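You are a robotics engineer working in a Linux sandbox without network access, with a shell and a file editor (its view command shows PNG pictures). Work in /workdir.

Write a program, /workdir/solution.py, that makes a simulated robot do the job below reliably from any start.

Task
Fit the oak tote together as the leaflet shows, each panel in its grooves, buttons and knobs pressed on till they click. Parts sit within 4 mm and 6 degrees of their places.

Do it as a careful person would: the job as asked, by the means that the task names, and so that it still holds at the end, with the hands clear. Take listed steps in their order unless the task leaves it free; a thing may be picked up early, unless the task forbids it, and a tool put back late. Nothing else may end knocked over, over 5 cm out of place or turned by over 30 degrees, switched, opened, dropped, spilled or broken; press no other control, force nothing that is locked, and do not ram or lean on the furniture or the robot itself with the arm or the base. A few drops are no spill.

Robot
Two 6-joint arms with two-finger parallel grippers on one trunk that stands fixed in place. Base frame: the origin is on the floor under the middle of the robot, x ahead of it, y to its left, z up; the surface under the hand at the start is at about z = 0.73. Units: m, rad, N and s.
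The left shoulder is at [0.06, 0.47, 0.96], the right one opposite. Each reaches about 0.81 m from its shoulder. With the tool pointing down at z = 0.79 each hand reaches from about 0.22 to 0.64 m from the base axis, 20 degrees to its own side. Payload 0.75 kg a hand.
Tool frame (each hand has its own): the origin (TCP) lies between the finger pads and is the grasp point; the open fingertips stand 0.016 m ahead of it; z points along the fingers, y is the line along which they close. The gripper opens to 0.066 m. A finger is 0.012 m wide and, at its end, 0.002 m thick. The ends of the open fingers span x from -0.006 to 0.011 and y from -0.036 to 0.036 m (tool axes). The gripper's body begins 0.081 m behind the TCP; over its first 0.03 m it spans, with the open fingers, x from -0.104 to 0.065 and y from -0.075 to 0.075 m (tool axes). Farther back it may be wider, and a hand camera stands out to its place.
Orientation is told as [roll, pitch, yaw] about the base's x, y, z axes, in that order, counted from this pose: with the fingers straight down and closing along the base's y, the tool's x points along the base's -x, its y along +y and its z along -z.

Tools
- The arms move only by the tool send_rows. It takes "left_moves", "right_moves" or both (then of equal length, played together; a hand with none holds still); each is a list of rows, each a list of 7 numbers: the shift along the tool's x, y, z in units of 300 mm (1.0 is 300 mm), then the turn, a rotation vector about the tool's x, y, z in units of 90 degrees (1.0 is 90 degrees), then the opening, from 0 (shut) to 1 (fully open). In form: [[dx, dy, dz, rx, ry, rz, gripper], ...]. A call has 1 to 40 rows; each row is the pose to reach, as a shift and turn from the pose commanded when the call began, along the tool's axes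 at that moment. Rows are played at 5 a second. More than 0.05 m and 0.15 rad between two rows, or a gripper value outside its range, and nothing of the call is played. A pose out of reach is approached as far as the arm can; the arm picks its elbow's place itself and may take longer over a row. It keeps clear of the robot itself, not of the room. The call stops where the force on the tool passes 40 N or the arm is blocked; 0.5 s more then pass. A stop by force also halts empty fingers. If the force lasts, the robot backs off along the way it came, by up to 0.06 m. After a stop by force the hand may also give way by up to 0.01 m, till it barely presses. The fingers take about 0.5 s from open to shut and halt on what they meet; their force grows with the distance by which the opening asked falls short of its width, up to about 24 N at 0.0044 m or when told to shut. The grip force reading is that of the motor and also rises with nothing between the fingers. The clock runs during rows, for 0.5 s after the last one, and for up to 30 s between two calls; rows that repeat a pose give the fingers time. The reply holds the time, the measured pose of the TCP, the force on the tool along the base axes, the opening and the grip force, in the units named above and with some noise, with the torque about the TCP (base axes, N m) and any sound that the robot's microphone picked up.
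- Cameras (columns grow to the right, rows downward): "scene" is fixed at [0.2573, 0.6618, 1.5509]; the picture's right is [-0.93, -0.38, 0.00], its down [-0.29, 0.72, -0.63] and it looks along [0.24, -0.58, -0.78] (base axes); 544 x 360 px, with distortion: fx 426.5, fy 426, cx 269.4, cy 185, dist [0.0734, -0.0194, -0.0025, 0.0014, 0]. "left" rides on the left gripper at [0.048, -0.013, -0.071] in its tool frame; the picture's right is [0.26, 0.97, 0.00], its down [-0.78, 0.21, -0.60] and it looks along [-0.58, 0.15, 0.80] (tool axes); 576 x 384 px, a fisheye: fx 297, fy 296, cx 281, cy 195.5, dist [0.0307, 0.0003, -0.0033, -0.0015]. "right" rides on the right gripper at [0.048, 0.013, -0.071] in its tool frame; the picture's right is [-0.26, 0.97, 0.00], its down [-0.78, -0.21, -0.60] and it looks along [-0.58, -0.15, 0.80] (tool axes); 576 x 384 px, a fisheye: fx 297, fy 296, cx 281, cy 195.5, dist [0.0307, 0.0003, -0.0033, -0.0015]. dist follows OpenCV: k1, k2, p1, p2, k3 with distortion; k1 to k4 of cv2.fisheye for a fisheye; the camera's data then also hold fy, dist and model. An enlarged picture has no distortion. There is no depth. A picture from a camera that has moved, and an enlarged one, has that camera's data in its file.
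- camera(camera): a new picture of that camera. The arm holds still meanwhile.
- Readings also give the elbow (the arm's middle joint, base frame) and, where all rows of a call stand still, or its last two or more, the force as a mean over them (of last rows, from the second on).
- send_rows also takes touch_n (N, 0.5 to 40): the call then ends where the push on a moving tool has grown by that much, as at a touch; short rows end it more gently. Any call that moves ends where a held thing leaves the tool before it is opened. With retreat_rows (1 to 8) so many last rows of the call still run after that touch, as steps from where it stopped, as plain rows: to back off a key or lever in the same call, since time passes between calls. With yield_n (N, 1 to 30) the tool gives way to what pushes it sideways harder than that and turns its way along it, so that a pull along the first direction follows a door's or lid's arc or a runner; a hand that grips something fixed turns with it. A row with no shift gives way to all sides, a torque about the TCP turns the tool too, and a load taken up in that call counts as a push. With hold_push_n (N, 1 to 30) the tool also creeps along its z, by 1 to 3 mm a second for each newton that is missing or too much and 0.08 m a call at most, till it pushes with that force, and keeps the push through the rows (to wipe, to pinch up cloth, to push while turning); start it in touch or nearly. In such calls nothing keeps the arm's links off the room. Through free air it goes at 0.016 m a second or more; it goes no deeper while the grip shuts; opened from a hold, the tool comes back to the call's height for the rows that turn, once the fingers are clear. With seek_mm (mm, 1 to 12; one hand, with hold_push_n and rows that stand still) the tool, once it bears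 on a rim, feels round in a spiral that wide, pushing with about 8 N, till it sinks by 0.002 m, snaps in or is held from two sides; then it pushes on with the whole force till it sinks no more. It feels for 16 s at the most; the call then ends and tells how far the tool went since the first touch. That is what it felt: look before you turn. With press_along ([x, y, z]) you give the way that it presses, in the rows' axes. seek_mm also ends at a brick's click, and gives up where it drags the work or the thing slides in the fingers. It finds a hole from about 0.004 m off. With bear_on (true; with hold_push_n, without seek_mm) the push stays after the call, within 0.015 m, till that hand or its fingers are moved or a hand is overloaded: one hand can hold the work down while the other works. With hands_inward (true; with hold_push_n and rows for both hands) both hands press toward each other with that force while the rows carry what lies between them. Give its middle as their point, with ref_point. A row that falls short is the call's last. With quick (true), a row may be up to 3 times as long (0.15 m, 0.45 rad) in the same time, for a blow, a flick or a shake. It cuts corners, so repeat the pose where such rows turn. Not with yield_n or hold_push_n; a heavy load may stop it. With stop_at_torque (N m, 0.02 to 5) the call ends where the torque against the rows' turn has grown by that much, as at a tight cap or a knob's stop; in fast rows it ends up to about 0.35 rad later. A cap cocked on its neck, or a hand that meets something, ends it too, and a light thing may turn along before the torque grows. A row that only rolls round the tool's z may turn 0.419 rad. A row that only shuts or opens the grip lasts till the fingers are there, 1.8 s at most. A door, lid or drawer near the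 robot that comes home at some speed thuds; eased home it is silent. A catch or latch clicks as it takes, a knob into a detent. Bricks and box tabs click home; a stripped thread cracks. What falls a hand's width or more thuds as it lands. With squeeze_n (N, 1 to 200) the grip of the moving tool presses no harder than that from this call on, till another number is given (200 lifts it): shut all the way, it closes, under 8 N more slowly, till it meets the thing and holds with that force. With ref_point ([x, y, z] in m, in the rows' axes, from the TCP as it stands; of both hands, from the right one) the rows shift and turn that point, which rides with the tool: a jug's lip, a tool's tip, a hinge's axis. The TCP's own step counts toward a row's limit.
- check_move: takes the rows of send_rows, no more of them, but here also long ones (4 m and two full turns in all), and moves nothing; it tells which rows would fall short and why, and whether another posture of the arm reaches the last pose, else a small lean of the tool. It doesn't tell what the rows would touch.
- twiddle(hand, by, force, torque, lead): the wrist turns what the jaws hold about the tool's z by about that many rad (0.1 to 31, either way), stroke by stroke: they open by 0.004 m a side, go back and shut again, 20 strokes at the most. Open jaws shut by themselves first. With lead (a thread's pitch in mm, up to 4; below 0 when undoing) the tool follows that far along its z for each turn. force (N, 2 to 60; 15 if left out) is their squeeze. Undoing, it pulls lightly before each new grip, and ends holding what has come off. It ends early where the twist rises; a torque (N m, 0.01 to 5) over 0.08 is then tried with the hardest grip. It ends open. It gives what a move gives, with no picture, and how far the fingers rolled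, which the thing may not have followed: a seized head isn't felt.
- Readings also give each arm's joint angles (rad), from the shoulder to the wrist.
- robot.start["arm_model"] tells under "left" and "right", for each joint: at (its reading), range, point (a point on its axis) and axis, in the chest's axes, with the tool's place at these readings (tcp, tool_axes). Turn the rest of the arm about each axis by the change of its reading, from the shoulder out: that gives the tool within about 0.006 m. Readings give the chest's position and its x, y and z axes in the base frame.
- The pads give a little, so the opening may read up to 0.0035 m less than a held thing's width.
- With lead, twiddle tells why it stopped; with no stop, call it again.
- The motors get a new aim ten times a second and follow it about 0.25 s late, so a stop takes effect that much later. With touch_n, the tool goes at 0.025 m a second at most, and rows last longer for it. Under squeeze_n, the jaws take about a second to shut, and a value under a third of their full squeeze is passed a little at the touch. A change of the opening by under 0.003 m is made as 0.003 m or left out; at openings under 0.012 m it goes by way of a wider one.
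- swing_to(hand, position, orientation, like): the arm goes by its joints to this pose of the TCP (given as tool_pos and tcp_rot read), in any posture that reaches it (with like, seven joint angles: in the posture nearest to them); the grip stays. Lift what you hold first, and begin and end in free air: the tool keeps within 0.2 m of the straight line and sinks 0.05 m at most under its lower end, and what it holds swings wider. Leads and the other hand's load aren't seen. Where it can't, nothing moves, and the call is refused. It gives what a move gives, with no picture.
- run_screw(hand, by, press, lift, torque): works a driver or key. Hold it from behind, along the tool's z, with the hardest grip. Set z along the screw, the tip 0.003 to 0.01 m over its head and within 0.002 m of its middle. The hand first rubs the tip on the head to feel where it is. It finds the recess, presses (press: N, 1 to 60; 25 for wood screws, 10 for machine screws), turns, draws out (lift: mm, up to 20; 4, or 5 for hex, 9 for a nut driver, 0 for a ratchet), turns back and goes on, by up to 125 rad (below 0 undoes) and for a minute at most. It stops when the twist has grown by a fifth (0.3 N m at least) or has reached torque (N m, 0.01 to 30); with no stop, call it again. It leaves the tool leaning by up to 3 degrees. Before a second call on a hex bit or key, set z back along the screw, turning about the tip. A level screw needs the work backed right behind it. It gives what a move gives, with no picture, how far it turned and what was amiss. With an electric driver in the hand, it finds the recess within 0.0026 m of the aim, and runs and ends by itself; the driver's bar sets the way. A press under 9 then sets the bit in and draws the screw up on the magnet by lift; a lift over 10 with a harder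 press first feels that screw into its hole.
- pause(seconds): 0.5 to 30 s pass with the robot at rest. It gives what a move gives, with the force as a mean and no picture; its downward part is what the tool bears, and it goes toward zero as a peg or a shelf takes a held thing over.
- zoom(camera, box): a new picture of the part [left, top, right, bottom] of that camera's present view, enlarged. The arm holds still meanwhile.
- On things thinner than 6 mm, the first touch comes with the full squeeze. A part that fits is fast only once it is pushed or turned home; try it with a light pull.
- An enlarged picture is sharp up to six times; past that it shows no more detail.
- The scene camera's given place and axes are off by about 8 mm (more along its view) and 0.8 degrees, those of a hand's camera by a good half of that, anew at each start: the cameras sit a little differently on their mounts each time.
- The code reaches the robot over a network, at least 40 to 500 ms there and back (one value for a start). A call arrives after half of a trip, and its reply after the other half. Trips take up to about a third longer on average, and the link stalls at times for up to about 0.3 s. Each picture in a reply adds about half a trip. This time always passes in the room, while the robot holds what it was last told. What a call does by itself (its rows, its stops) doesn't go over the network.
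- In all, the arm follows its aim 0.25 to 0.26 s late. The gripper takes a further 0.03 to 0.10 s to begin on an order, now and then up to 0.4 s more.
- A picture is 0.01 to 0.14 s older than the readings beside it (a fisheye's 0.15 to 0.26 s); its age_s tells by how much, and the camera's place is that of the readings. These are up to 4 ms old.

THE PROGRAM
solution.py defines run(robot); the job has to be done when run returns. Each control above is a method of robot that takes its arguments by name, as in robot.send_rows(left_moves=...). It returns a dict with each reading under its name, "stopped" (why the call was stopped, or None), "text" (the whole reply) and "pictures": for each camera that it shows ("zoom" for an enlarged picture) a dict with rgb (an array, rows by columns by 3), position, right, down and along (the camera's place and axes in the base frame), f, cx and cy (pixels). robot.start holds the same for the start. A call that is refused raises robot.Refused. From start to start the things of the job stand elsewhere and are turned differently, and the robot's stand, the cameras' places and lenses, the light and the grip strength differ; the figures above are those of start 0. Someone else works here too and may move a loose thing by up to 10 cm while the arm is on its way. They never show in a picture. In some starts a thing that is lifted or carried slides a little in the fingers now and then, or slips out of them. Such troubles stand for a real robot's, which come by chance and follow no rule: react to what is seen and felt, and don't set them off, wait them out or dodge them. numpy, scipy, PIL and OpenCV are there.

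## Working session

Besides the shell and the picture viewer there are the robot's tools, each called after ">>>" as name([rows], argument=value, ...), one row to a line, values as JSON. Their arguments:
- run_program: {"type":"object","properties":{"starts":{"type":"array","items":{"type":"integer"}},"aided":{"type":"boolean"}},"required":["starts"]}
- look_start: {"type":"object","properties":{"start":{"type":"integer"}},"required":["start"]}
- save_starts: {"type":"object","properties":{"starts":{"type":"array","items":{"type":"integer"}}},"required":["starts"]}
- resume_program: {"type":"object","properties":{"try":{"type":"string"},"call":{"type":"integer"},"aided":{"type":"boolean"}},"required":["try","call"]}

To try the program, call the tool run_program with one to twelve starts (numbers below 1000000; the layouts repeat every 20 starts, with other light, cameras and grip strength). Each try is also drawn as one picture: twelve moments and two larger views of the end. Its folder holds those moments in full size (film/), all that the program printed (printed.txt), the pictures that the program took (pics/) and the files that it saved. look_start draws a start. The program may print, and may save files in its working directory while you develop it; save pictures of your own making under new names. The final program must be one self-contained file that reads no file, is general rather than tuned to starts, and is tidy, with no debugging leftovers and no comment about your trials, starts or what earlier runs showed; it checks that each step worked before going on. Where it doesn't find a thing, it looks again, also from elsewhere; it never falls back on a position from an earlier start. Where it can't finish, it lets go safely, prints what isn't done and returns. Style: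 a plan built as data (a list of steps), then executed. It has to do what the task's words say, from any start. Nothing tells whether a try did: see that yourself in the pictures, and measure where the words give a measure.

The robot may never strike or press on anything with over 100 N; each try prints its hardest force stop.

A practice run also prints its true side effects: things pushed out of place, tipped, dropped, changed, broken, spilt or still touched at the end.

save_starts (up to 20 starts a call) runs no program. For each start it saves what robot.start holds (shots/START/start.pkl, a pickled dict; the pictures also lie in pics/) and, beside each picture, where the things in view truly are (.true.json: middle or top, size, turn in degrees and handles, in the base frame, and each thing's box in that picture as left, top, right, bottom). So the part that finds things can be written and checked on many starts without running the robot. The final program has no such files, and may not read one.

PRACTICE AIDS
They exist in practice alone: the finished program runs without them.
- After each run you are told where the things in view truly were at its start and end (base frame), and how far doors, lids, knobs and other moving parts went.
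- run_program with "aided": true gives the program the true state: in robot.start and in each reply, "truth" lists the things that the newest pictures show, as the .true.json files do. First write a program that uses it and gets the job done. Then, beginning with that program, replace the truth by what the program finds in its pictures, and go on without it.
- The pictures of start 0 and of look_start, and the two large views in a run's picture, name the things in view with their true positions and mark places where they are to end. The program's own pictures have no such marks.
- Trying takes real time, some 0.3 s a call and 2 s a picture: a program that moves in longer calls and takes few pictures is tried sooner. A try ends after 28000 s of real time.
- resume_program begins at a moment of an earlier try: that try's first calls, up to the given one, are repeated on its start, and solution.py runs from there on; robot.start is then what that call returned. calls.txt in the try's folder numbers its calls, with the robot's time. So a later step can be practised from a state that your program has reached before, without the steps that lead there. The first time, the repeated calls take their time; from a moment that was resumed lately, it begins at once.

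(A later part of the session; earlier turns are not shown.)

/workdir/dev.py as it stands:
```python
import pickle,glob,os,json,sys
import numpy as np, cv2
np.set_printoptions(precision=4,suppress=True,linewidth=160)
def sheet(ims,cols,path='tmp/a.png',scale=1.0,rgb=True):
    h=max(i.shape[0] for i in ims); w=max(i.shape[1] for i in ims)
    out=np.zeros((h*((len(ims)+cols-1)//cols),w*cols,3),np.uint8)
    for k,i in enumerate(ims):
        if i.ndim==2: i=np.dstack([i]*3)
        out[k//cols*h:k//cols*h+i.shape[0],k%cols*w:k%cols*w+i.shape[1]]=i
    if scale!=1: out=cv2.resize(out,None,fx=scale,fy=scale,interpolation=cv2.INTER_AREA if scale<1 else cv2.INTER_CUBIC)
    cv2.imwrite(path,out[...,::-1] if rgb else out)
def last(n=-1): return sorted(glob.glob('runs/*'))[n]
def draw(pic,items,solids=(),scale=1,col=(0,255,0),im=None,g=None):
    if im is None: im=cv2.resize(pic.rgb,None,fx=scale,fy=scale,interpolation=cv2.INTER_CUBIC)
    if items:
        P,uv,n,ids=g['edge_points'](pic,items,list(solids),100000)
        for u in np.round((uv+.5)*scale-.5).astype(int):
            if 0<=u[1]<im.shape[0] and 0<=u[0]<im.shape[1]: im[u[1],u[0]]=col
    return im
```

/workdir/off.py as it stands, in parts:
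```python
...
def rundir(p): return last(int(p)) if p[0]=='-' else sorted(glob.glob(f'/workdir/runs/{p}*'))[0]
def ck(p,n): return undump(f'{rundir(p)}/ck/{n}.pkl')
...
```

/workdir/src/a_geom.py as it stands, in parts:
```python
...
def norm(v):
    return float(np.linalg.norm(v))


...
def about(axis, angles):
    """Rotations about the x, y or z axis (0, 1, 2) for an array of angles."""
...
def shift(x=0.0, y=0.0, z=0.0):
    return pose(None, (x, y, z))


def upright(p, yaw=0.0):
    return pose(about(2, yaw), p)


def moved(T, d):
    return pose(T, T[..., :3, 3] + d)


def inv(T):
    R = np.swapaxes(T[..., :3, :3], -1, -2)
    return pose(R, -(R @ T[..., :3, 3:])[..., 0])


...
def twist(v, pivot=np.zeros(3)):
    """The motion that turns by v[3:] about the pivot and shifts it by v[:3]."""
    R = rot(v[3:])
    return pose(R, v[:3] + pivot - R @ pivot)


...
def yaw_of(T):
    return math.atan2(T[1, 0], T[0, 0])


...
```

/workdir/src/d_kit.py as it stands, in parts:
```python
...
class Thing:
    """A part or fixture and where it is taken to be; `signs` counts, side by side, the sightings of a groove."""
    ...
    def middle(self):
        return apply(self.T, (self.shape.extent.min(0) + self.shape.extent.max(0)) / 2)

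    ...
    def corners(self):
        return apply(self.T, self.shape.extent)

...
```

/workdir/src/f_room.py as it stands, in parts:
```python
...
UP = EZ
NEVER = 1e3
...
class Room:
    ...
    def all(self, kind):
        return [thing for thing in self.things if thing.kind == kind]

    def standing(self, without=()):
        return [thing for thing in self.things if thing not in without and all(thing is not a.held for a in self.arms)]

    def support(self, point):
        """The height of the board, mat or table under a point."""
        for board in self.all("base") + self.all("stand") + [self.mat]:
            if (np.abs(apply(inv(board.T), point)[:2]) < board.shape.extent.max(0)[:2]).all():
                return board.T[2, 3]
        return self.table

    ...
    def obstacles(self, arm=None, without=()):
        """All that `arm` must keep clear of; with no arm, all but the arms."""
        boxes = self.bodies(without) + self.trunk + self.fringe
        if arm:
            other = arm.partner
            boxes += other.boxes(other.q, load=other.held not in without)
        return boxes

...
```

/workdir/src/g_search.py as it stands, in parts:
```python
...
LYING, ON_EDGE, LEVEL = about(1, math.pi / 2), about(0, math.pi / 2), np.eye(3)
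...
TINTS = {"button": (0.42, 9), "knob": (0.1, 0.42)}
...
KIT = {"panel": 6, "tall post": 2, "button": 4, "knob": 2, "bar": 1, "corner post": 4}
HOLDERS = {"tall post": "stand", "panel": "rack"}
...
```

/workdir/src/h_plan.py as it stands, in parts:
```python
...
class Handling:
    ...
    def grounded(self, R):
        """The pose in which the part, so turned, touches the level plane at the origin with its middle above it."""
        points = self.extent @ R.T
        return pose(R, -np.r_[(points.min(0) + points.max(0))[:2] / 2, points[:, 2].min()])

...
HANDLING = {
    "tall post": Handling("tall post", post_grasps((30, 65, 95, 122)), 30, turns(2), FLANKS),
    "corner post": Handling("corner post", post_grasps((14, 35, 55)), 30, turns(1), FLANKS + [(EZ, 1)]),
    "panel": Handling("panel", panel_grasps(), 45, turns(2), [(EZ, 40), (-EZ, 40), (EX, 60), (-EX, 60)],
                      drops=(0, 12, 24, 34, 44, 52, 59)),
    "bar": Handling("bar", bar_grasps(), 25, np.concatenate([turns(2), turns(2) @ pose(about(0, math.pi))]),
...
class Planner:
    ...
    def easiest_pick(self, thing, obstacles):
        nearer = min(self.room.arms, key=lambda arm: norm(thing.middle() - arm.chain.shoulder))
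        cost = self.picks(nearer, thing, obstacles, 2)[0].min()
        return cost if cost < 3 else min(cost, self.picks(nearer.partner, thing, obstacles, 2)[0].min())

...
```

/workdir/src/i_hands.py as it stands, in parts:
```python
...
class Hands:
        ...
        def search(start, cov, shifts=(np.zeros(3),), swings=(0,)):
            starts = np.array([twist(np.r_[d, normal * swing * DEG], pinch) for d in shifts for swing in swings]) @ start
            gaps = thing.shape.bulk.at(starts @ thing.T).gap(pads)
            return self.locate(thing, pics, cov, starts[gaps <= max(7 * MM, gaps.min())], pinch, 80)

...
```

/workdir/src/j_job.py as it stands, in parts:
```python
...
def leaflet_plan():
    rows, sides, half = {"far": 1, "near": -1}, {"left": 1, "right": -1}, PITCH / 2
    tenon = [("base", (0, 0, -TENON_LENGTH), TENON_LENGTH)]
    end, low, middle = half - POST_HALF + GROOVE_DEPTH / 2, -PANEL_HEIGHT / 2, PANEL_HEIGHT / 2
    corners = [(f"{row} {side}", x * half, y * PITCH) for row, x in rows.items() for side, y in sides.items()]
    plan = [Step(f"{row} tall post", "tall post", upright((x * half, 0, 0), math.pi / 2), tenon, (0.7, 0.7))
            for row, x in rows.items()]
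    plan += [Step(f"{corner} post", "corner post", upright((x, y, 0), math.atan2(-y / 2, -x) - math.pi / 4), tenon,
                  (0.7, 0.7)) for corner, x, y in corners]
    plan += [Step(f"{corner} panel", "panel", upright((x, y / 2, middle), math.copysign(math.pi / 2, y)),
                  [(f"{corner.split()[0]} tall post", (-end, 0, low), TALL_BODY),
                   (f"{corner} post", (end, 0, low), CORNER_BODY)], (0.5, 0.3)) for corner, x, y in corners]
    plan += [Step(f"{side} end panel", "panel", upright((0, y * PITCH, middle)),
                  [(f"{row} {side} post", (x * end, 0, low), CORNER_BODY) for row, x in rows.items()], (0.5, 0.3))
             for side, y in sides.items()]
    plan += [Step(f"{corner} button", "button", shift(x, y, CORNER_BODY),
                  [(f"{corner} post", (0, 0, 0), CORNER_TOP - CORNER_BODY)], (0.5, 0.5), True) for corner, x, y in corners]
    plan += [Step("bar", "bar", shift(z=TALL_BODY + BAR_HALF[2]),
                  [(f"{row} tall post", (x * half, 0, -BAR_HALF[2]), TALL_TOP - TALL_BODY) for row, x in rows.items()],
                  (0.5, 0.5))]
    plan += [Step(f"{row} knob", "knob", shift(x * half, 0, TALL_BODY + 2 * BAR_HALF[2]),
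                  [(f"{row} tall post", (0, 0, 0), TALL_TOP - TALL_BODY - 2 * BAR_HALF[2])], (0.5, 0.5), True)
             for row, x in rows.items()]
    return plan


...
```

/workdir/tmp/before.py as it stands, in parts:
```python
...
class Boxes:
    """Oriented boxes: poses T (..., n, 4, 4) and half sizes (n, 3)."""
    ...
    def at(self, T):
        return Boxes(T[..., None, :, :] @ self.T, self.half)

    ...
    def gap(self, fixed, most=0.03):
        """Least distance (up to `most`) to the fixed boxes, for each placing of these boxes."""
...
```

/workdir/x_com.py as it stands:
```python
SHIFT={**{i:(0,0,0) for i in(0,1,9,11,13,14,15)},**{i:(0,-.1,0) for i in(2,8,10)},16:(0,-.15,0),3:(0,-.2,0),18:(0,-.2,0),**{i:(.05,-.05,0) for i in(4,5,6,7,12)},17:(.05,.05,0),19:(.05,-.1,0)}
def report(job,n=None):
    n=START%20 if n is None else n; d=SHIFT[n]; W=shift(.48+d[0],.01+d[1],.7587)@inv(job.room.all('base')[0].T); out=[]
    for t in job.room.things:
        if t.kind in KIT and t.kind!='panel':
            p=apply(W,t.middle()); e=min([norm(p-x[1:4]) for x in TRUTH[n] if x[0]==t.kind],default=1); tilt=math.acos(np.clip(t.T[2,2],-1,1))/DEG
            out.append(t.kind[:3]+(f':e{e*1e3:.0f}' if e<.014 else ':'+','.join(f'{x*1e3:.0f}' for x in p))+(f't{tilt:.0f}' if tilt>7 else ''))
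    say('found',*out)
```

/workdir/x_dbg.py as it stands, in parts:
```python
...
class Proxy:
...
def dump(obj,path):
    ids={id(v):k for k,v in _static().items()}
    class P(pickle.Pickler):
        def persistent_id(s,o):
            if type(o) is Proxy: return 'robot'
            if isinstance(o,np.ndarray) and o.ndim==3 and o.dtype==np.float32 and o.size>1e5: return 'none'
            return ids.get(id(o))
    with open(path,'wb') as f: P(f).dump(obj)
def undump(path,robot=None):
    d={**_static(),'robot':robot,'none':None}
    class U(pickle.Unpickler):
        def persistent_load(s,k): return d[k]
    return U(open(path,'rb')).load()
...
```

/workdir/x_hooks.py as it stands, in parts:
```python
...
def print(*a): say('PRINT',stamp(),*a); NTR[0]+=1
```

View /workdir/tmp/s199.png

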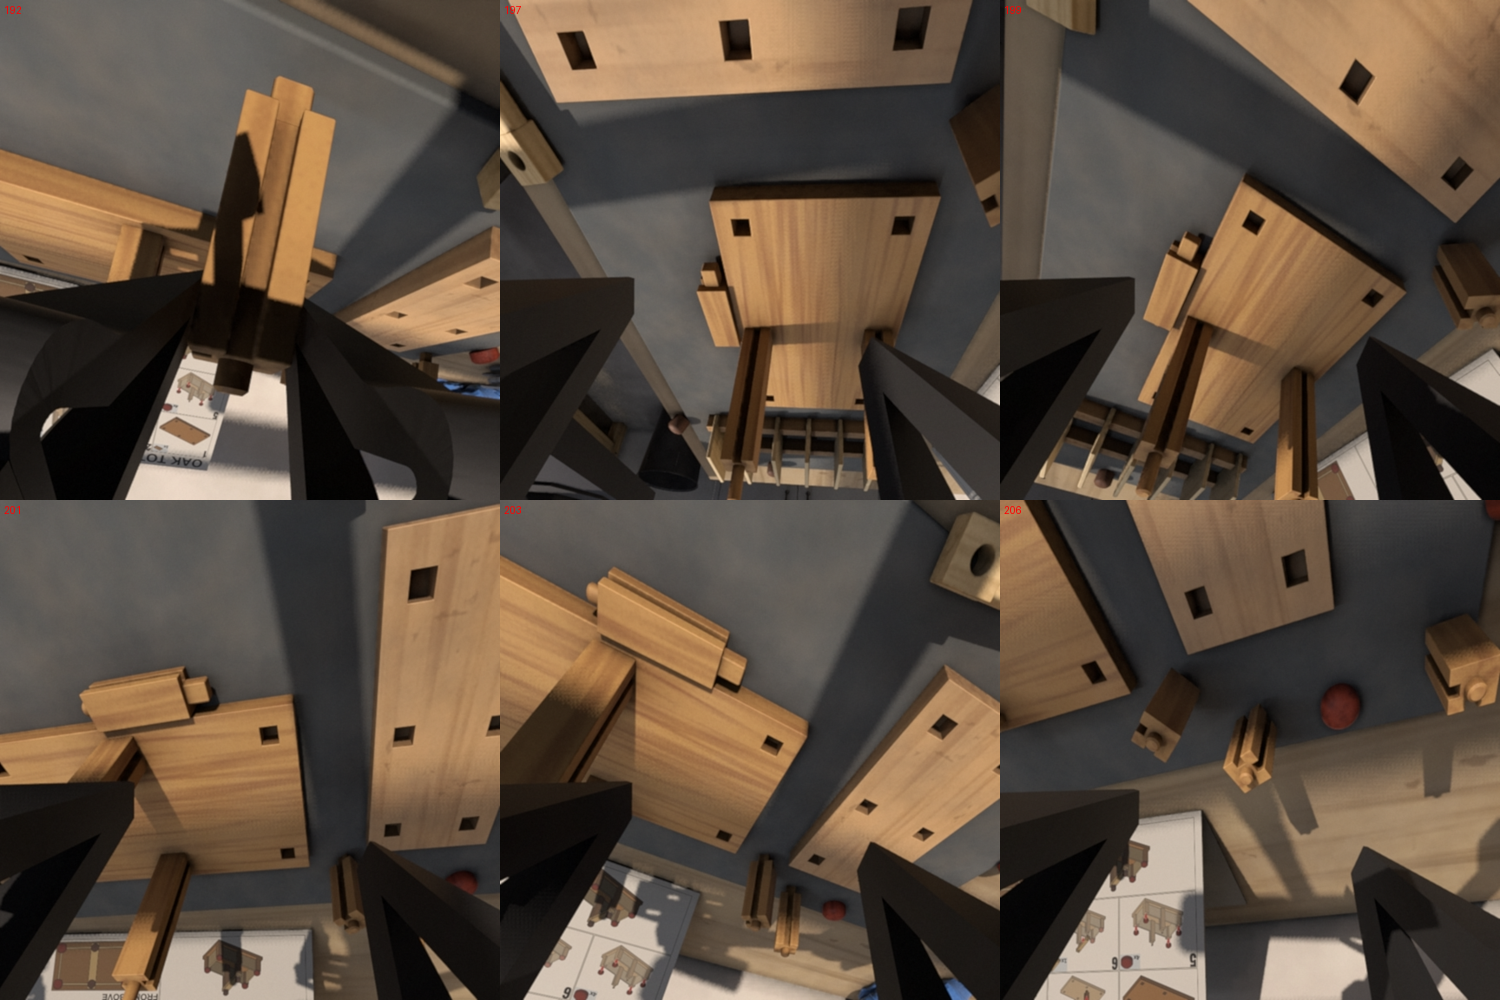

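```bash
cd /workdir; cat off.py; cat t_dry.py | head -60; cat t_why.py; ls runs/043_start159/ck | sort -n | tr '\n' ' '; grep -n "STEP" runs/043_start159/*.txt runs/043_start159/*.log 2>/dev/null | head -30; ls runs/043_start159 | head -20; cat src/a_geom.py | sed -n 1,211p | grep -n "def \|class "
```

```text
# offline use of checkpoints / looks: from off import *
from load import *
import builtins
_src=open('/workdir/x_dbg.py').read().replace("open('out.txt','w')","sys.stdout").replace("cv2.imwrite(f'v{","cv2.imwrite(f'/workdir/tmp/v{")
for _c in list(globals().values()):
    if isinstance(_c,type) and _c.__name__ in globals() and _c.__module__=='load': _c.__module__=__name__
import load as _l
exec(compile(_src,'x_dbg','exec'),_l.__dict__); exec(open('/workdir/x_truth.py').read()+open('/workdir/x_com.py').read(),_l.__dict__)
from load import *
def rundir(p): return last(int(p)) if p[0]=='-' else sorted(glob.glob(f'/workdir/runs/{p}*'))[0]
def ck(p,n): return undump(f'{rundir(p)}/ck/{n}.pkl')
def lk(p,n): return undump(f'{rundir(p)}/looks/{n}.pkl')
def pic_at(p,call,arm):
    """the picture of a call of a run, as that arm's"""
    d=rundir(p); im=cv2.imread(f'{d}/v{call:03d}.jpg')[40:,:,::-1].astype(float); best=None
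    for f in glob.glob(f'{d}/pics/*_zoom.png'):
        if f not in _TH: _TH[f]=cv2.resize(cv2.imread(f)[40:,:,::-1],(24,24),interpolation=cv2.INTER_AREA).astype(float)
    t=cv2.resize(im,(24,24),interpolation=cv2.INTER_AREA); f=min((f for f in _TH if f.startswith(d)),key=lambda f:np.abs(_TH[f]-t).sum())
    data=json.load(open(f[:-3]+'json')); data['rgb']=cv2.imread(f)[...,::-1]; pic=Picture(data)
    pic.arm,pic.gap,pic.q=arm,arm.gap,arm.chain.solve(pic.T@inv(arm.told_mount)); arm.correct(pic); return pic
_TH={}
# dry run of the plan with an ideal robot: t_dry.py [-v] N...
from off import *
import time, load
V='-v' in sys.argv; LOG=[]
def note(*a): LOG.append(' '.join(map(str,a)))
def follow(s,path,pace=0,learn=0):
    s.q=s.want=np.atleast_2d(path)[-1]
    if s.held: s.held.T=s.tool()@s.hold
Arm.follow=follow
def grip(s,o,rows=0): s.opening=o; s.gap=o if o else s.pinch
Hands.read_grooves=lambda *a:None
Arm.grip=grip
Arm.picture=lambda s,*a,**k:None
Hands.inspect=lambda s,arm,**k:True; Fitting.look=lambda *a:None
Hands.check_hold=lambda s,arm:None
class F: score=1; motion=np.eye(4)
Hands.locate=lambda *a,**k:F
def sight(s,arm,thing):
    for d,sw,t in((.3,0,20),(.19,-40,28),(.19,40,28)):
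        b=math.atan2(*(thing.middle()-arm.chain.shoulder)[1::-1]); T=s.room.viewpoint(arm,thing.middle(),d,b+sw*arm.side*DEG,t*DEG)
        if T is None: note('NOVIEW'); continue
        s.room.set_opening(arm,FULL_GAP); s.room.make_way(arm,[T]); s.room.go(arm,T)
    thing.checked=True
Hands.sight=sight
@hook(Hands,'take')
def _(old,s,arm,thing,G,d,c=PLAIN): arm.pinch=HANDLING[thing.kind].width(G); return old(s,arm,thing,G,d,c)
def enter(s,which): s.arm.slide(s.tool_at(s.heights[which[0]]+9*MM)); s.arm.slide(s.tool_at(s.heights[which[0]]-5*MM))
Fitting.enter=enter; Fitting.press=Fitting.seat
def sure(s,step): s.tote[step.name].T=s.tote['base'].T@step.place; s.home.add(step.name)
Job.make_sure=sure
def short(G): z=G[:3,2]; p=apply(G,PINCH)*1e3; return f'({p[0]:.0f},{p[2]:.0f})t{math.degrees(math.acos(-z[2])):.0f}'
@hook(Hands,'pick')
def _(old,s,arm,thing,G,c):
    r=arm.room(c.tool(thing.T@G)); note(('FETCH '+thing.kind+' ' if job.fetched else '')+arm.name[0].upper()+short(G)+(f' skew{np.round(rotvec(c.skew)[[0,2]]/DEG)}' if c.skew[1,1]<1 else '')+('^' if c.higher else '')+('|' if c.slack<.009 else '')+(' LOWERED gap' if c.lowered else '')+(f' room{r:.2f}' if r<.05 else '')); return old(s,arm,thing,G,c)
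@hook(Hands,'hand_over')
def _(old,s,arm,G,p): note('PASS'+short(G)); return old(s,arm,G,p)
@hook(Hands,'set_down')
def _(old,s,arm,p,r): note(f'REST{np.round(r[:3,3]*1e3).astype(int)}'+('lying' if r[2,2]<.5 else '')+('lean' if turn_between(p,r)>.1 else '')); return old(s,arm,p,r)
@hook(Fitting,'run')
def _(old,s):
    r=min(s.arm.room(s.tool_at(h)) for h in (s.drop,s.step.rise+.012)); g=s.arm.boxes(s.arm.posture(s.tool_at(s.drop)),HANDLING[s.step.kind].opening(inv(s.arm.hold)),False).gap(s.room.obstacles())
    old(s); note('>'+(f' drop{s.drop*1e3:.0f}' if s.drop else '')+(f' room{r:.2f}' if r<.1 else '')+(f' gap{g*1e3:.1f}' if g<.003 else '')+('' if s.watcher else ' NOWATCH')); return True
Job.find_tote=lambda s:note('!! DRAWN')
load.print=lambda *a:note('!!',*a)
for n in map(int,[a for a in sys.argv[1:] if a!='-v']):
    job,base=undump(f'tmp/found{n}.pkl'); job.home=set(); job.drawn=0; job.fetched=job.astray=job.in_doubt=None; job.moves,job.failures,job.presses=Counter(),Counter(),Counter(); job.room.fringe=FRINGE.at(job.room.mat.T); t=time.time(); out=[]
    for th in job.room.things: th.checked=th.placed=th.clicked=False; th.judged=None; th.signs=np.zeros(4)
    for a in job.room.arms: a.snaps=0; a.partner=job.room.arms[a.side>0]
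    for k,step in enumerate(PLAN):
        LOG.clear()
        try:
            while step.name not in job.home: job.do(step)
        except Trouble as e: dump((job,step),f'tmp/fail{n}.pkl'); out.append(f'{k}: '+' '.join(LOG[:3])+' FAIL'); break
        line=' '.join(LOG)
        if V or any(w in line for w in('!!','drop','room','REST','NO','gap','skew')) or line.count('PASS')>1: out.append(f'{k}: {line}')
    print(n,f'{time.time()-t:.0f}s',' | '.join(out),flush=True)
# t_why.py file x y : why grasps of the part near (x,y) fail
from off import *
np.set_printoptions(precision=1,suppress=True)
def why(room,t,top=6):
    how=HANDLING[t.kind]; obs=[('trunk',room.trunk),('table',Boxes(room.furniture.T[:1],room.furniture.half[:1])),('mat',Boxes(room.furniture.T[1:2],room.furniture.half[1:2])),('leaflet',Boxes(room.furniture.T[2:],room.furniture.half[2:]))]+[(o.kind+str(np.round(o.T[:2,3]*1e3)),o.shape.bulk.at(o.T)) for o in room.standing([t])]
    print(t.kind,t.middle()*1e3,'axis',t.T[:3,2],'yaw',yaw_of(t.T)/DEG)
    for arm in room.arms:
        tools=t.T@how.G
        q=arm.posture(np.array([tools, backed(tools, STANDOFF)]+[moved(tools,UP*how.lift)])); r=arm.chain.room(q).min(0); res=[]
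        for k in np.flatnonzero(r>-0.2):
            b=arm.boxes(q[:,k],how.opening,False); g=[(b.gap(o).min(),n) for n,o in obs]; g,n=min(g)
            ob=dict(obs)[n]; which=int(np.argmin([Boxes(b.T[:,i:i+1],b.half[i:i+1]).gap(ob).min() for i in range(len(b.half))]))
            res.append((min(r[k]*30,g*1e3),gname(how.G[k]),f'room {r[k]:.2f} ptp {np.ptp(q[:,k],axis=0).max():.2f} gap {g*1e3:.1f} {n} box{which}'))
        for x in sorted(res,reverse=True)[:top]: print('  ',arm.name,*x[1:])
if __name__=='__main__':
    a=sys.argv[1:]
    for f,x,y in zip(a[::3],a[1::3],a[2::3]):
        room=undump(f'tmp/{f}.pkl')[0].room
        why(room,min([t for t in room.things if t.kind in KIT],key=lambda t:norm(t.middle()[:2]*1e3-(float(x),float(y)))),4)
62.pkl 72.pkl 85.pkl 105.pkl 107.pkl 115.pkl 163.pkl 165.pkl 174.pkl 184.pkl 202.pkl 204.pkl 212.pkl 220.pkl 232.pkl 254.pkl 256.pkl 262.pkl 270.pkl 291.pkl 293.pkl 300.pkl 308.pkl 317.pkl 324.pkl 332.pkl 351.pkl 353.pkl 362.pkl 375.pkl 409.pkl 411.pkl 421.pkl 467.pkl 469.pkl 478.pkl 514.pkl 516.pkl 524.pkl 553.pkl 555.pkl 564.pkl 580.pkl 582.pkl 589.pkl 608.pkl 610.pkl 616.pkl 624.pkl 648.pkl 650.pkl 657.pkl 665.pkl 674.pkl 681.pkl 689.pkl 713.pkl 715.pkl 721.pkl 729.pkl 756.pkl 758.pkl 765.pkl 774.pkl 784.pkl 791.pkl 799.pkl 817.pkl 819.pkl 827.pkl 835.pkl 852.pkl 854.pkl 861.pkl 870.pkl 899.pkl 921.pkl 924.pkl 930.pkl 938.pkl 943.pkl 974.pkl 999.pkl 1001.pkl runs/043_start159/out.txt:2:STEP 0 far tall post [62 t187 cpu62 m361]
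runs/043_start159/out.txt:27:STEP 1 near tall post [107 t329 cpu75 m361]
runs/043_start159/out.txt:53:STEP 2 far left post [165 t442 cpu89 m361]
runs/043_start159/out.txt:73:STEP 3 far right post [204 t533 cpu99 m361]
runs/043_start159/out.txt:100:STEP 4 near left post [256 t656 cpu113 m361]
runs/043_start159/out.txt:120:STEP 5 near right post [293 t740 cpu121 m361]
runs/043_start159/out.txt:151:STEP 6 far left panel [353 t890 cpu135 m361]
runs/043_start159/out.txt:180:STEP 7 far right panel [411 t1028 cpu149 m361]
runs/043_start159/out.txt:207:STEP 8 near left panel [469 t1136 cpu160 m361]
runs/043_start159/out.txt:229:STEP 9 near right panel [516 t1236 cpu175 m361]
runs/043_start159/out.txt:251:STEP 10 left end panel [555 t1324 cpu187 m361]
runs/043_start159/out.txt:269:STEP 11 right end panel [582 t1392 cpu196 m361]
runs/043_start159/out.txt:287:STEP 12 far left button [610 t1455 cpu204 m361]
runs/043_start159/out.txt:308:STEP 13 far right button [650 t1540 cpu209 m361]
runs/043_start159/out.txt:342:STEP 14 near left button [715 t1702 cpu229 m361]
runs/043_start159/out.txt:363:STEP 15 near right button [758 t1791 cpu233 m361]
runs/043_start159/out.txt:395:STEP 16 bar [819 t1938 cpu242 m361]
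runs/043_start159/out.txt:415:STEP 17 far knob [854 t2028 cpu252 m361]
runs/043_start159/out.txt:443:STEP 18 near knob [924 t2178 cpu259 m361]
bore645.pkl
bore710.pkl
bore753.pkl
bore814.pkl
bore896.pkl
bore919.pkl
bore971.pkl
bore997.pkl
calls.txt
ck
film
film.png
holds
looks
out.txt
pics
printed.txt
solution.py
v001.jpg
v002.jpg
29:def unit(v):
34:def norm(v):
38:def first(pair):
42:def wrap(angle, period=2 * math.pi):
46:def rot(vec):
50:def about(axis, angles):
62:def rotvec(R):
66:def pose(R=None, p=(0, 0, 0)):
74:def shift(x=0.0, y=0.0, z=0.0):
78:def upright(p, yaw=0.0):
82:def moved(T, d):
86:def inv(T):
91:def apply(T, pts):
95:def twist(v, pivot=np.zeros(3)):
101:def untwist(T, pivot=np.zeros(3)):
105:def turns(count):
109:def yaw_of(T):
113:def turn_between(A, B):
117:def blend(A, B, s):
121:def shares(steps):
126:def axes_from(z, y):
133:def nearest_rotation(M):
138:def spread(shifts, turns, axes=np.eye(3)):
144:def lever_to(start, end):
151:def carried(cov, start, end):
157:class Picture:
160:    def __init__(self, data):
170:    def bent(self, t):
174:    def pixels(self, P):
183:    def rays(self, uv):
193:    def project(self, pts):
196:    def on_level(self, uv, z):
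201:    def inside(self, uv, margin=0):
205:    def tone(self):
```

```bash
cd /workdir; cat load.py; cat > t_fall.py <<'E'
# t_fall.py RUN kind N : share of fallen parts with no grasp
from off import *
import time
np.set_printoptions(precision=0,suppress=True)
STAGE={'tall post':1,'corner post':4,'button':14,'bar':16,'knob':18}
def stage(run,k):
    n=[l for l in open(rundir(run)+'/out.txt') if l.startswith(f'STEP {k} ')][0].split('[')[1].split()[0]
    return ck(run,int(n))
def fallen(job,thing,rng):
    room=job.room; how=HANDLING[thing.kind]; base=job.tote['base'].T[:3,3]
    if thing.kind in TINTS: R=[np.eye(3),about(0,math.pi),LYING][rng.integers(3)]
    elif thing.kind=='bar': R=about(0,rng.integers(2)*math.pi/2)
    else: R=LYING@about(2,rng.integers(4)*math.pi/2)
    p=np.r_[base[0]+rng.uniform(-.19,.15),base[1]+rng.uniform(-.33,.35),0]
    others=sum((o.shape.bulk.at(o.T) for o in room.standing([thing])),Boxes())
    sup=room.support(p)
    for attempt in range(2):
        yaw=rng.uniform(0,2*math.pi) if not attempt else rng.integers(4)*math.pi/2+yaw_of(job.tote['base'].T)
        T0=moved(how.grounded(about(2,yaw)@R),p+UP*(sup+.0003))
        d=np.array([(x,y,0) for x in np.arange(-.05,.0501,.001) for y in np.arange(-.05,.0501,.001)]); d=d[np.argsort(np.linalg.norm(d,axis=1))]
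        if thing.shape.bulk.at(T0).gap(others)>0: return T0,'top' if sup>room.mat.T[2,3]+.005 else 'free'
        if not attempt and rng.random()<.6: continue
        for part in np.array_split(d,20):
            g=thing.shape.bulk.at(moved(T0,part)).gap(others)
            for k in np.flatnonzero(g>0):
                if abs(room.support(p+part[k])-sup)<.012: return moved(T0,part[k]),'top-flush' if sup>room.mat.T[2,3]+.005 else 'flush'
    return None,None
if __name__=='__main__':
    run,N=sys.argv[1],int(sys.argv[2]); out=[]
    for kind in sys.argv[3:]:
        kind=kind.replace('_',' '); job=stage(run,STAGE[kind]); room=job.room; rng=np.random.default_rng(1); t=time.time()
        thing=[x for x in room.all(kind) if not x.placed][0]; tot,bad,graz=Counter(),Counter(),Counter(); where=[]
        for i in range(N):
            T,c=fallen(job,thing,rng)
            if T is None: continue
            thing.T=T; cost=job.planner.easiest_pick(thing,room.obstacles(without=[thing]))
            tot[c]+=1; bad[c]+=cost>=NEVER; graz[c]+=NEVER>cost>25
            if cost>25: where.append((c,(thing.middle()-job.tote['base'].T[:3,3])*1e3,round(min(cost,99)))); out.append((kind,T,c,cost))
        print(kind,f'{time.time()-t:.0f}s',{c:f'{bad[c]}+{graz[c]}/{tot[c]}' for c in tot}); print('   ',*[f'{c}{p}{k}' for c,p,k in where],flush=True)
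    pickle.dump(out,open(f'tmp/fall_{run}.pkl','wb'))
E
export OMP_NUM_THREADS=1 OPENBLAS_NUM_THREADS=1
(timeout 560 python t_fall.py 043_start159 50 corner_post tall_post button bar knob > tmp/f1.txt 2>&1 &) ; timeout 560 python t_fall.py 043_start154 50 corner_post tall_post button bar knob > tmp/f2.txt 2>&1; cat tmp/f1.txt tmp/f2.txt
```

```text
from dev import *
for _f in sorted(glob.glob('/workdir/src/*.py')): exec(compile(open(_f).read(),_f,'exec'))
corner post 8s {'flush': '7+1/17', 'free': '4+1/12', 'top': '1+0/14', 'top-flush': '3+0/3'}
    free[ 91. -52.  -6.]99 flush[-92. -22.  -6.]99 flush[-101.  179.   -6.]99 free[137. 164.  -6.]99 top[74. 87. 13.]99 free[  12. -153.   -6.]99 flush[ 115. -203.   -6.]99 flush[-189.  295.   -6.]37 free[  93. -138.   -6.]44 free[-169.  231.   -6.]99 flush[-102.  179.   -6.]99 top-flush[69. 76. 13.]99 top-flush[62. 47. 13.]99 flush[  59. -178.   -6.]99 top-flush[ 77. -43.  13.]99 flush[103.  82.  -6.]99 flush[114.  80.  -6.]99
tall post 8s {'flush': '9+1/17', 'free': '4+0/7', 'top': '0+0/15', 'top-flush': '0+0/1'}
    free[ 91. -52.  -6.]99 flush[-91. -22.  -6.]99 flush[-93. 179.  -6.]99 flush[142. 141.  -6.]99 flush[151.  22.  -6.]99 flush[-168.  252.   -6.]99 flush[118. 116.  -6.]99 flush[  45. -179.   -6.]99 flush[ -47. -304.   -6.]99 flush[ 111. -245.   -6.]40 free[140.  95.  -6.]99 flush[129.  95.  -6.]99 free[138.  37.  -6.]99 free[  18. -307.   -6.]99
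button 21s {'free': '0+1/21', 'flush': '0+2/15', 'top': '3+1/11', 'top-flush': '3+0/3'}
    flush[-93. -21.  -3.]47 free[136. 162.  -3.]43 flush[-170.  231.   -3.]36 top[ 32. -37.   9.]43 top[ 35. -21.  16.]99 top-flush[ 40. -82.   9.]99 top-flush[78. 76.  9.]99 top-flush[46. 28. 16.]99 top[ 27. -69.  16.]99 top[ 24. -83.   9.]99
bar 23s {'free': '4+0/11', 'flush': '3+1/21', 'top': '0+0/8', 'top-flush': '3+0/3'}
    free[ 91. -52.  -6.]99 free[137. 163.  -6.]99 flush[142.  21. -10.]99 free[  12. -153.   -6.]99 top-flush[-34.  39.  13.]99 flush[ -47. -254.  -10.]99 flush[-103. -297.  -10.]38 top-flush[35. 27. 13.]99 top-flush[ 32. -40.  10.]99 free[137.  37. -10.]99 flush[   4. -225.   -6.]99
knob 24s {'free': '1+0/26', 'flush': '1+0/9', 'top-flush': '6+0/7', 'top': '1+0/8'}
    flush[  90. -124.   -6.]99 top-flush[42. 38. 14.]99 top-flush[75. 87. 14.]99 top-flush[ 34. -21.  13.]99 top-flush[ 42. -82.  13.]99 top-flush[32. 10. 13.]99 free[137. -56.  -6.]99 top-flush[-14. -95.  14.]99 top[ 27. -69.  14.]99
corner post 14s {'flush': '6+1/17', 'free': '7+0/12', 'top': '1+0/12', 'top-flush': '1+2/4'}
    free[ 91. -52.  -6.]99 flush[-91. -22.  -6.]99 flush[-102.  180.   -6.]99 free[140.  21.  -6.]99 top[74. 87. 13.]99 free[  12. -153.   -6.]99 flush[ 115. -201.   -6.]99 free[  93. -138.   -6.]99 free[-169.  231.   -6.]99 flush[-102.  180.   -6.]99 top-flush[69. 75. 13.]99 top-flush[ 77. -89.  13.]41 free[139. -57.  -6.]99 flush[ 112. -245.   -6.]99 top-flush[46. 27. 13.]37 free[ 149. -152.   -6.]99 flush[114.  99.  -6.]99 flush[-153.  -18.   -6.]38
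tall post 8s {'flush': '3+0/22', 'free': '3+0/4', 'top': '0+0/6', 'top-flush': '0+0/9'}
    free[ 91. -52.  -6.]99 flush[-91. -22.  -6.]99 free[-101.  180.   -6.]99 flush[151.  22.  -6.]99 flush[-92.  62.  -6.]99 free[ 150. -152.   -6.]99
button 30s {'free': '0+2/19', 'flush': '1+0/14', 'top-flush': '3+1/5', 'top': '3+1/12'}
    flush[  91. -124.   -3.]99 free[-95.  -0. -10.]44 top-flush[40. 38. 16.]99 top[74. 87. 16.]99 top[ 32. -37.   9.]44 top[ 35. -21.  16.]99 top-flush[ 40. -82.   9.]99 top-flush[78. 76.  9.]99 free[141.  95. -10.]53 top[ 28. -71.   9.]99 top-flush[-77. -28.   9.]35
bar 33s {'free': '5+0/13', 'flush': '4+1/21', 'top': '0+0/6', 'top-flush': '0+1/2'}
    free[ 91. -52.  -6.]99 free[-95.  -0. -10.]99 flush[  -6. -150.  -10.]99 flush[ -34. -294.   -6.]99 free[-16. 182.  -6.]99 flush[ -47. -253.  -10.]99 free[ -11. -229.   -6.]99 top-flush[ 26. -21.  13.]38 flush[110.  88. -10.]42 free[ -28. -243.  -10.]99 flush[   4. -227.  -10.]99
knob 33s {'free': '1+0/22', 'flush': '1+0/11', 'top-flush': '7+1/8', 'top': '1+1/9'}
    flush[  89. -126.   -6.]99 top-flush[42. 38. 14.]99 top-flush[75. 87. 14.]99 top[-74.  40.  13.]35 top-flush[-30. 133.  13.]99 top-flush[ 43. -82.  13.]99 top-flush[75. 76. 13.]99 free[ -11. -229.   -6.]99 top-flush[ -33. -134.   14.]43 top-flush[42. 26. 14.]99 top[ 27. -69.  14.]99 top-flush[-74. -25.  13.]99
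```

```bash
cd /workdir; cat > t_dist.py <<'E'
from off import *
import re
rows=[]; JOBS={}
for L in range(20):
    for d in sorted(glob.glob('runs/0[34]*_start*'),reverse=True):
        s=int(d.split('start')[1])
        if s%20==L and os.path.exists(d+'/out.txt'):
            m=re.search(r'STEP 0 far tall post \[(\d+)',open(d+'/out.txt').read())
            if m and os.path.exists(f'{d}/ck/{m[1]}.pkl'):
                try: job=undump(f'{d}/ck/{m[1]}.pkl')
                except Exception as e: continue
                JOBS[L]=f'{d}/ck/{m[1]}.pkl'
                b=job.tote['base'].T[:3,3]
                for t in job.room.things:
                    if t.kind in KIT and t.kind not in HOLDERS: rows.append((L,t.kind,*((t.middle()-b)*1e3),math.degrees(math.acos(min(1,t.T[2,2]))),*(b[:2]*1e3)))
                break
json.dump(JOBS,open('tmp/jobs.json','w')); print(len(JOBS))
im=np.full((1000,1100,3),255,np.uint8); P=lambda x,y:(int(550-y*1.05),int(480-x*1.5))
b=job.tote['base'].T
for t in job.room.things+[job.room.mat]:
    if t.kind in('base','stand','rack','mat'):
        c=(t.corners()-b[:3,3])*1e3; cv2.rectangle(im,P(*c.min(0)[:2]),P(*c.max(0)[:2]),(0,0,0),1)
col={'corner post':(0,120,0),'button':(0,0,255),'knob':(200,0,0),'bar':(0,160,200)}
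for L,k,x,y,z,t,bx,by in rows:
    cv2.circle(im,P(x,y),6,col[k],-1 if t<10 else 1 if t<45 else 2); 
    if t>45: cv2.putText(im,f'{L}',(P(x,y)[0]+8,P(x,y)[1]),0,.45,col[k])
cv2.imwrite('tmp/dist.png',im[:820])
pickle.dump(rows,open('tmp/dist.pkl','wb'))
E
export OMP_NUM_THREADS=1 OPENBLAS_NUM_THREADS=1; python t_dist.py
```

```text
20
```

View /workdir/tmp/dist.png

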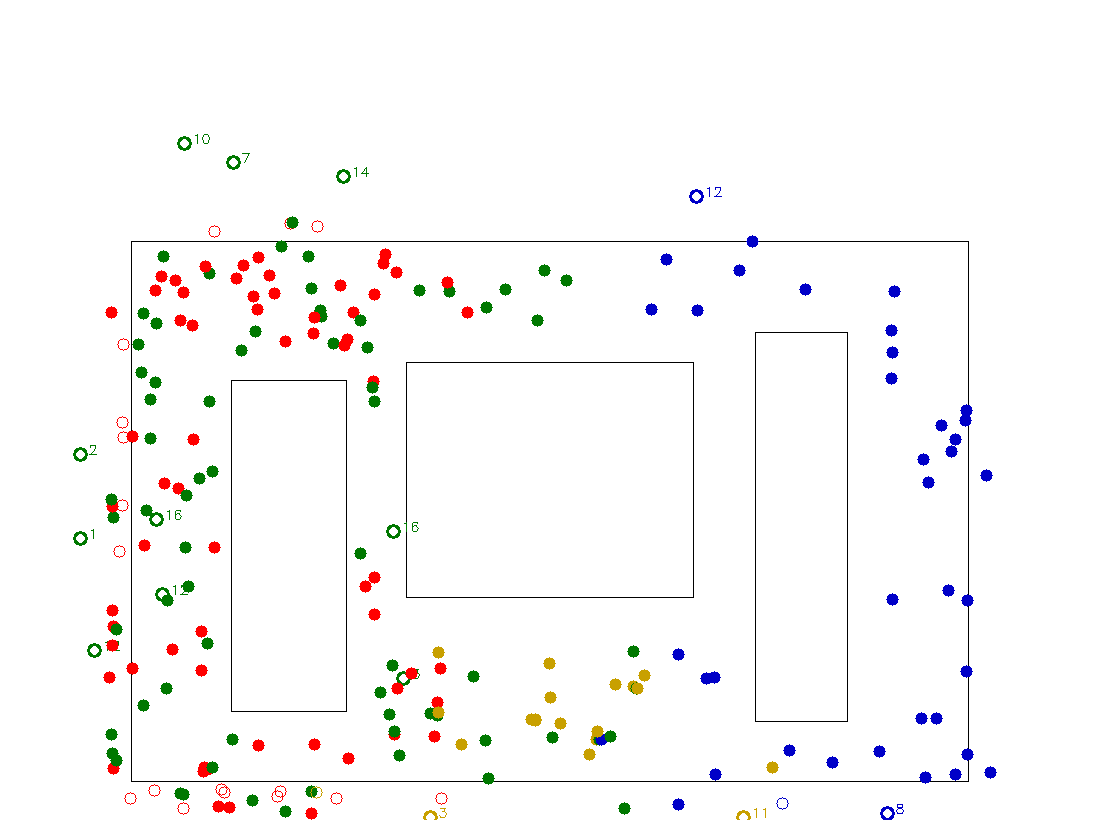

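```bash
cd /workdir; cat > t_syn.py <<'E'
# t_syn.py seed N : made-up single placements (empirical + jitter) that have no grasp
from off import *
import time
np.set_printoptions(precision=0,suppress=True)
JOBS=json.load(open('tmp/jobs.json'))
def light(path):
    job=undump(path); job.__dict__={'drawn':0,'in_doubt':None,**job.__dict__}; return job
def pool(jobs):
    return [(t.kind,inv(upright(j.tote['base'].T[:3,3]))@t.T) for j in jobs for t in j.room.things if t.kind in KIT and t.kind not in HOLDERS]
def place(job,kind,T,rng,others,sd=.015):
    room=job.room; how=HANDLING[kind]
    for _ in range(30):
        t=Thing(kind,shift(*job.tote['base'].T[:3,3])@T); m=t.middle(); tilt=math.acos(min(1,t.T[2,2]))
        lying=tilt>.8 or kind=='bar'
        yaw=rng.normal()*(.5 if lying and kind!='knob' else 3); d=np.r_[rng.normal(size=2)*sd,0]
        if lying and kind=='corner post' and rng.random()<.3: yaw=rng.uniform(0,6.3)
        t.T=twist(np.r_[d,0,0,yaw],m)@t.T
        if .15<tilt<.8 and kind in TINTS: t.T=upright(t.T[:3,3],yaw)
        sup=max(room.support(p) for p in [t.middle()]+list(t.corners()[::3])*(lying or kind in TINTS))
        if sup>room.mat.T[2,3]+.005: continue
        t.T=moved(t.T,UP*(sup+.0003-t.corners()[:,2].min()))
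        if t.shape.bulk.at(t.T).gap(others)>(0 if lying else .012): return t
if __name__=='__main__':
    seed,N=int(sys.argv[1]),int(sys.argv[2]); rng=np.random.default_rng(seed)
    jobs=[light(JOBS[k]) for k in JOBS]; P=pool(jobs)
    for j in jobs: j.room.things=[t for t in j.room.things if t.kind not in KIT or t.kind in HOLDERS]
    tot,bad,gr,out=Counter(),Counter(),Counter(),[]
    odd=[p for p in P if p[1][2,2]<.7]
    for i in range(N):
        L=rng.integers(20); job=jobs[L]; room=job.room
        kind,T=(odd if i%2 else P)[rng.integers(len(odd if i%2 else P))]
        others=sum((o.shape.bulk.at(o.T) for o in room.things),Boxes(room.furniture.T[2:],room.furniture.half[2:]))
        t=place(job,kind,T,rng,others)
        if t is None: continue
        keep=list(room.things)
        if kind!='corner post': room.things=[x for x in keep if x.kind!='tall post']
        room.things=room.things+[t]
        cost=job.planner.easiest_pick(t,room.obstacles(without=[t])); room.things=keep
        c=kind+(' lying' if t.T[2,2]<.7 else ''); tot[c]+=1; bad[c]+=cost>=NEVER; gr[c]+=NEVER>cost>25
        if cost>25: out.append((L,kind,t.T,cost)); print(L,c,t.middle()*1e3,f'ax{math.degrees(math.atan2(t.T[1,2],t.T[0,2])):.0f}',round(min(cost,99)),end='; ')
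    print(); print({c:f'{bad[c]}+{gr[c]}/{tot[c]}' for c in tot}); pickle.dump(out,open(f'tmp/syn{seed}.pkl','wb'))
E
export OMP_NUM_THREADS=1 OPENBLAS_NUM_THREADS=1
(timeout 560 python t_syn.py 1 500 > tmp/f1.txt 2>&1 &) ; timeout 560 python t_syn.py 2 500 > tmp/f2.txt 2>&1; sleep 10; cat tmp/f1.txt tmp/f2.txt
```

```text
2 corner post lying [699. 223. 744.] ax33 46; 7 corner post lying [753. 258. 744.] ax59 99; 5 corner post [651. 208. 789.] ax172 42; 6 knob lying [ 697. -183.  754.] ax-39 49; 16 knob lying [ 665. -291.  744.] ax-113 36; 7 corner post lying [749. 244. 744.] ax41 99; 18 knob lying [ 677. -330.  745.] ax96 36; 8 corner post lying [665.  88. 756.] ax144 99; 6 knob [ 691. -261.  753.] ax131 41; 6 corner post lying [714. 157. 747.] ax53 99; 13 knob lying [ 653. -140.  744.] ax75 48; 16 corner post lying [662.  40. 746.] ax-90 99; 8 corner post lying [699. 252. 744.] ax58 99; 5 corner post lying [724. 155. 756.] ax9 99; 6 corner post lying [764. 297. 744.] ax65 99; 5 corner post lying [741. 303. 744.] ax45 99; 19 knob lying [ 697. -255.  754.] ax-53 39; 7 corner post lying [741. 175. 747.] ax171 99; 4 button [673.  53. 750.] ax94 99; 17 corner post [708.  71. 779.] ax13 99; 18 corner post lying [727. 150. 744.] ax93 99; 16 knob lying [ 648. -279.  744.] ax-83 47; 6 corner post lying [743. 154. 747.] ax-76 99; 5 corner post [658. 181. 789.] ax-41 99; 14 knob lying [ 644. -136.  755.] ax-45 51; 7 button [634.  29. 750.] ax-68 48; 4 corner post lying [741. 242. 744.] ax40 99; 19 corner post [623. 181. 788.] ax-158 99; 5 knob lying [ 711. -158.  745.] ax92 99; 11 knob lying [ 663. -133.  745.] ax-64 99; 3 corner post lying [702. 176. 743.] ax67 99; 2 corner post lying [661.  82. 756.] ax-5 99; 19 corner post lying [737. 125. 747.] ax-21 99; 12 corner post lying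 [698. 153. 755.] ax153 99; 18 corner post lying [684. 125. 744.] ax21 99; 
{'button': '1+1/103', 'corner post lying': '18+1/170', 'bar': '0+0/14', 'knob': '0+1/52', 'knob lying': '2+7/40', 'bar lying': '0+0/35', 'corner post': '3+1/67'}
6 knob lying [ 710. -169.  745.] ax-146 99; 4 corner post lying [781. 290. 744.] ax47 99; 12 knob lying [ 716. -183.  744.] ax-110 99; 7 corner post lying [742. 312. 744.] ax81 99; 7 corner post lying [766. 268. 744.] ax-166 99; 4 corner post [676. 193. 788.] ax26 99; 11 corner post lying [693. 296. 744.] ax51 99; 16 corner post lying [645.  56. 755.] ax94 99; 6 corner post lying [754. 325. 744.] ax64 99; 3 knob lying [ 681. -355.  744.] ax4 99; 7 corner post lying [725. 324. 744.] ax60 99; 19 corner post lying [728. 106. 756.] ax12 99; 19 corner post [616.  79. 788.] ax-144 99; 19 corner post lying [756. 260. 744.] ax42 99; 14 knob lying [ 702. -151.  746.] ax-115 48; 12 corner post lying [717. 153. 746.] ax49 99; 7 knob lying [ 700. -175.  754.] ax137 99; 11 knob lying [ 670. -141.  745.] ax-32 51; 7 knob lying [ 706. -169.  745.] ax151 99; 12 corner post lying [743. 264. 743.] ax25 99; 14 knob lying [ 660. -134.  746.] ax100 51; 15 corner post lying [679. 206. 747.] ax-98 99; 5 knob lying [ 704. -169.  745.] ax162 99; 8 corner post lying [731. 272. 744.] ax95 99; 6 corner post lying [728. 154. 747.] ax60 99; 6 corner post lying [713. 172. 756.] ax-12 99; 5 corner post lying [744. 168. 747.] ax21 99; 6 knob lying [ 702. -182.  745.] ax8 99; 8 corner post [591.  86. 789.] ax42 99; 6 corner post lying [712. 150. 756.] ax-38 99; 2 corner post lying [715. 262. 744.] ax48 99; 4 corner post lying [741. 293. 744.] ax43 99; 6 knob lying [ 724. -211.  745.] ax9 99; 10 corner post lying [699. 248. 743.] ax42 99; 16 corner post lying [677. 199. 743.]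 ax44 99; 18 corner post lying [653.  22. 757.] ax52 99; 16 corner post [569.  33. 787.] ax-81 39; 12 knob lying [ 682. -209.  753.] ax20 47; 7 knob lying [ 699. -179.  754.] ax-63 49; 
{'button': '0+0/96', 'knob lying': '8+5/39', 'knob': '0+0/42', 'corner post lying': '22+0/174', 'corner post': '3+1/79', 'bar lying': '0+0/35', 'bar': '0+0/21'}
```

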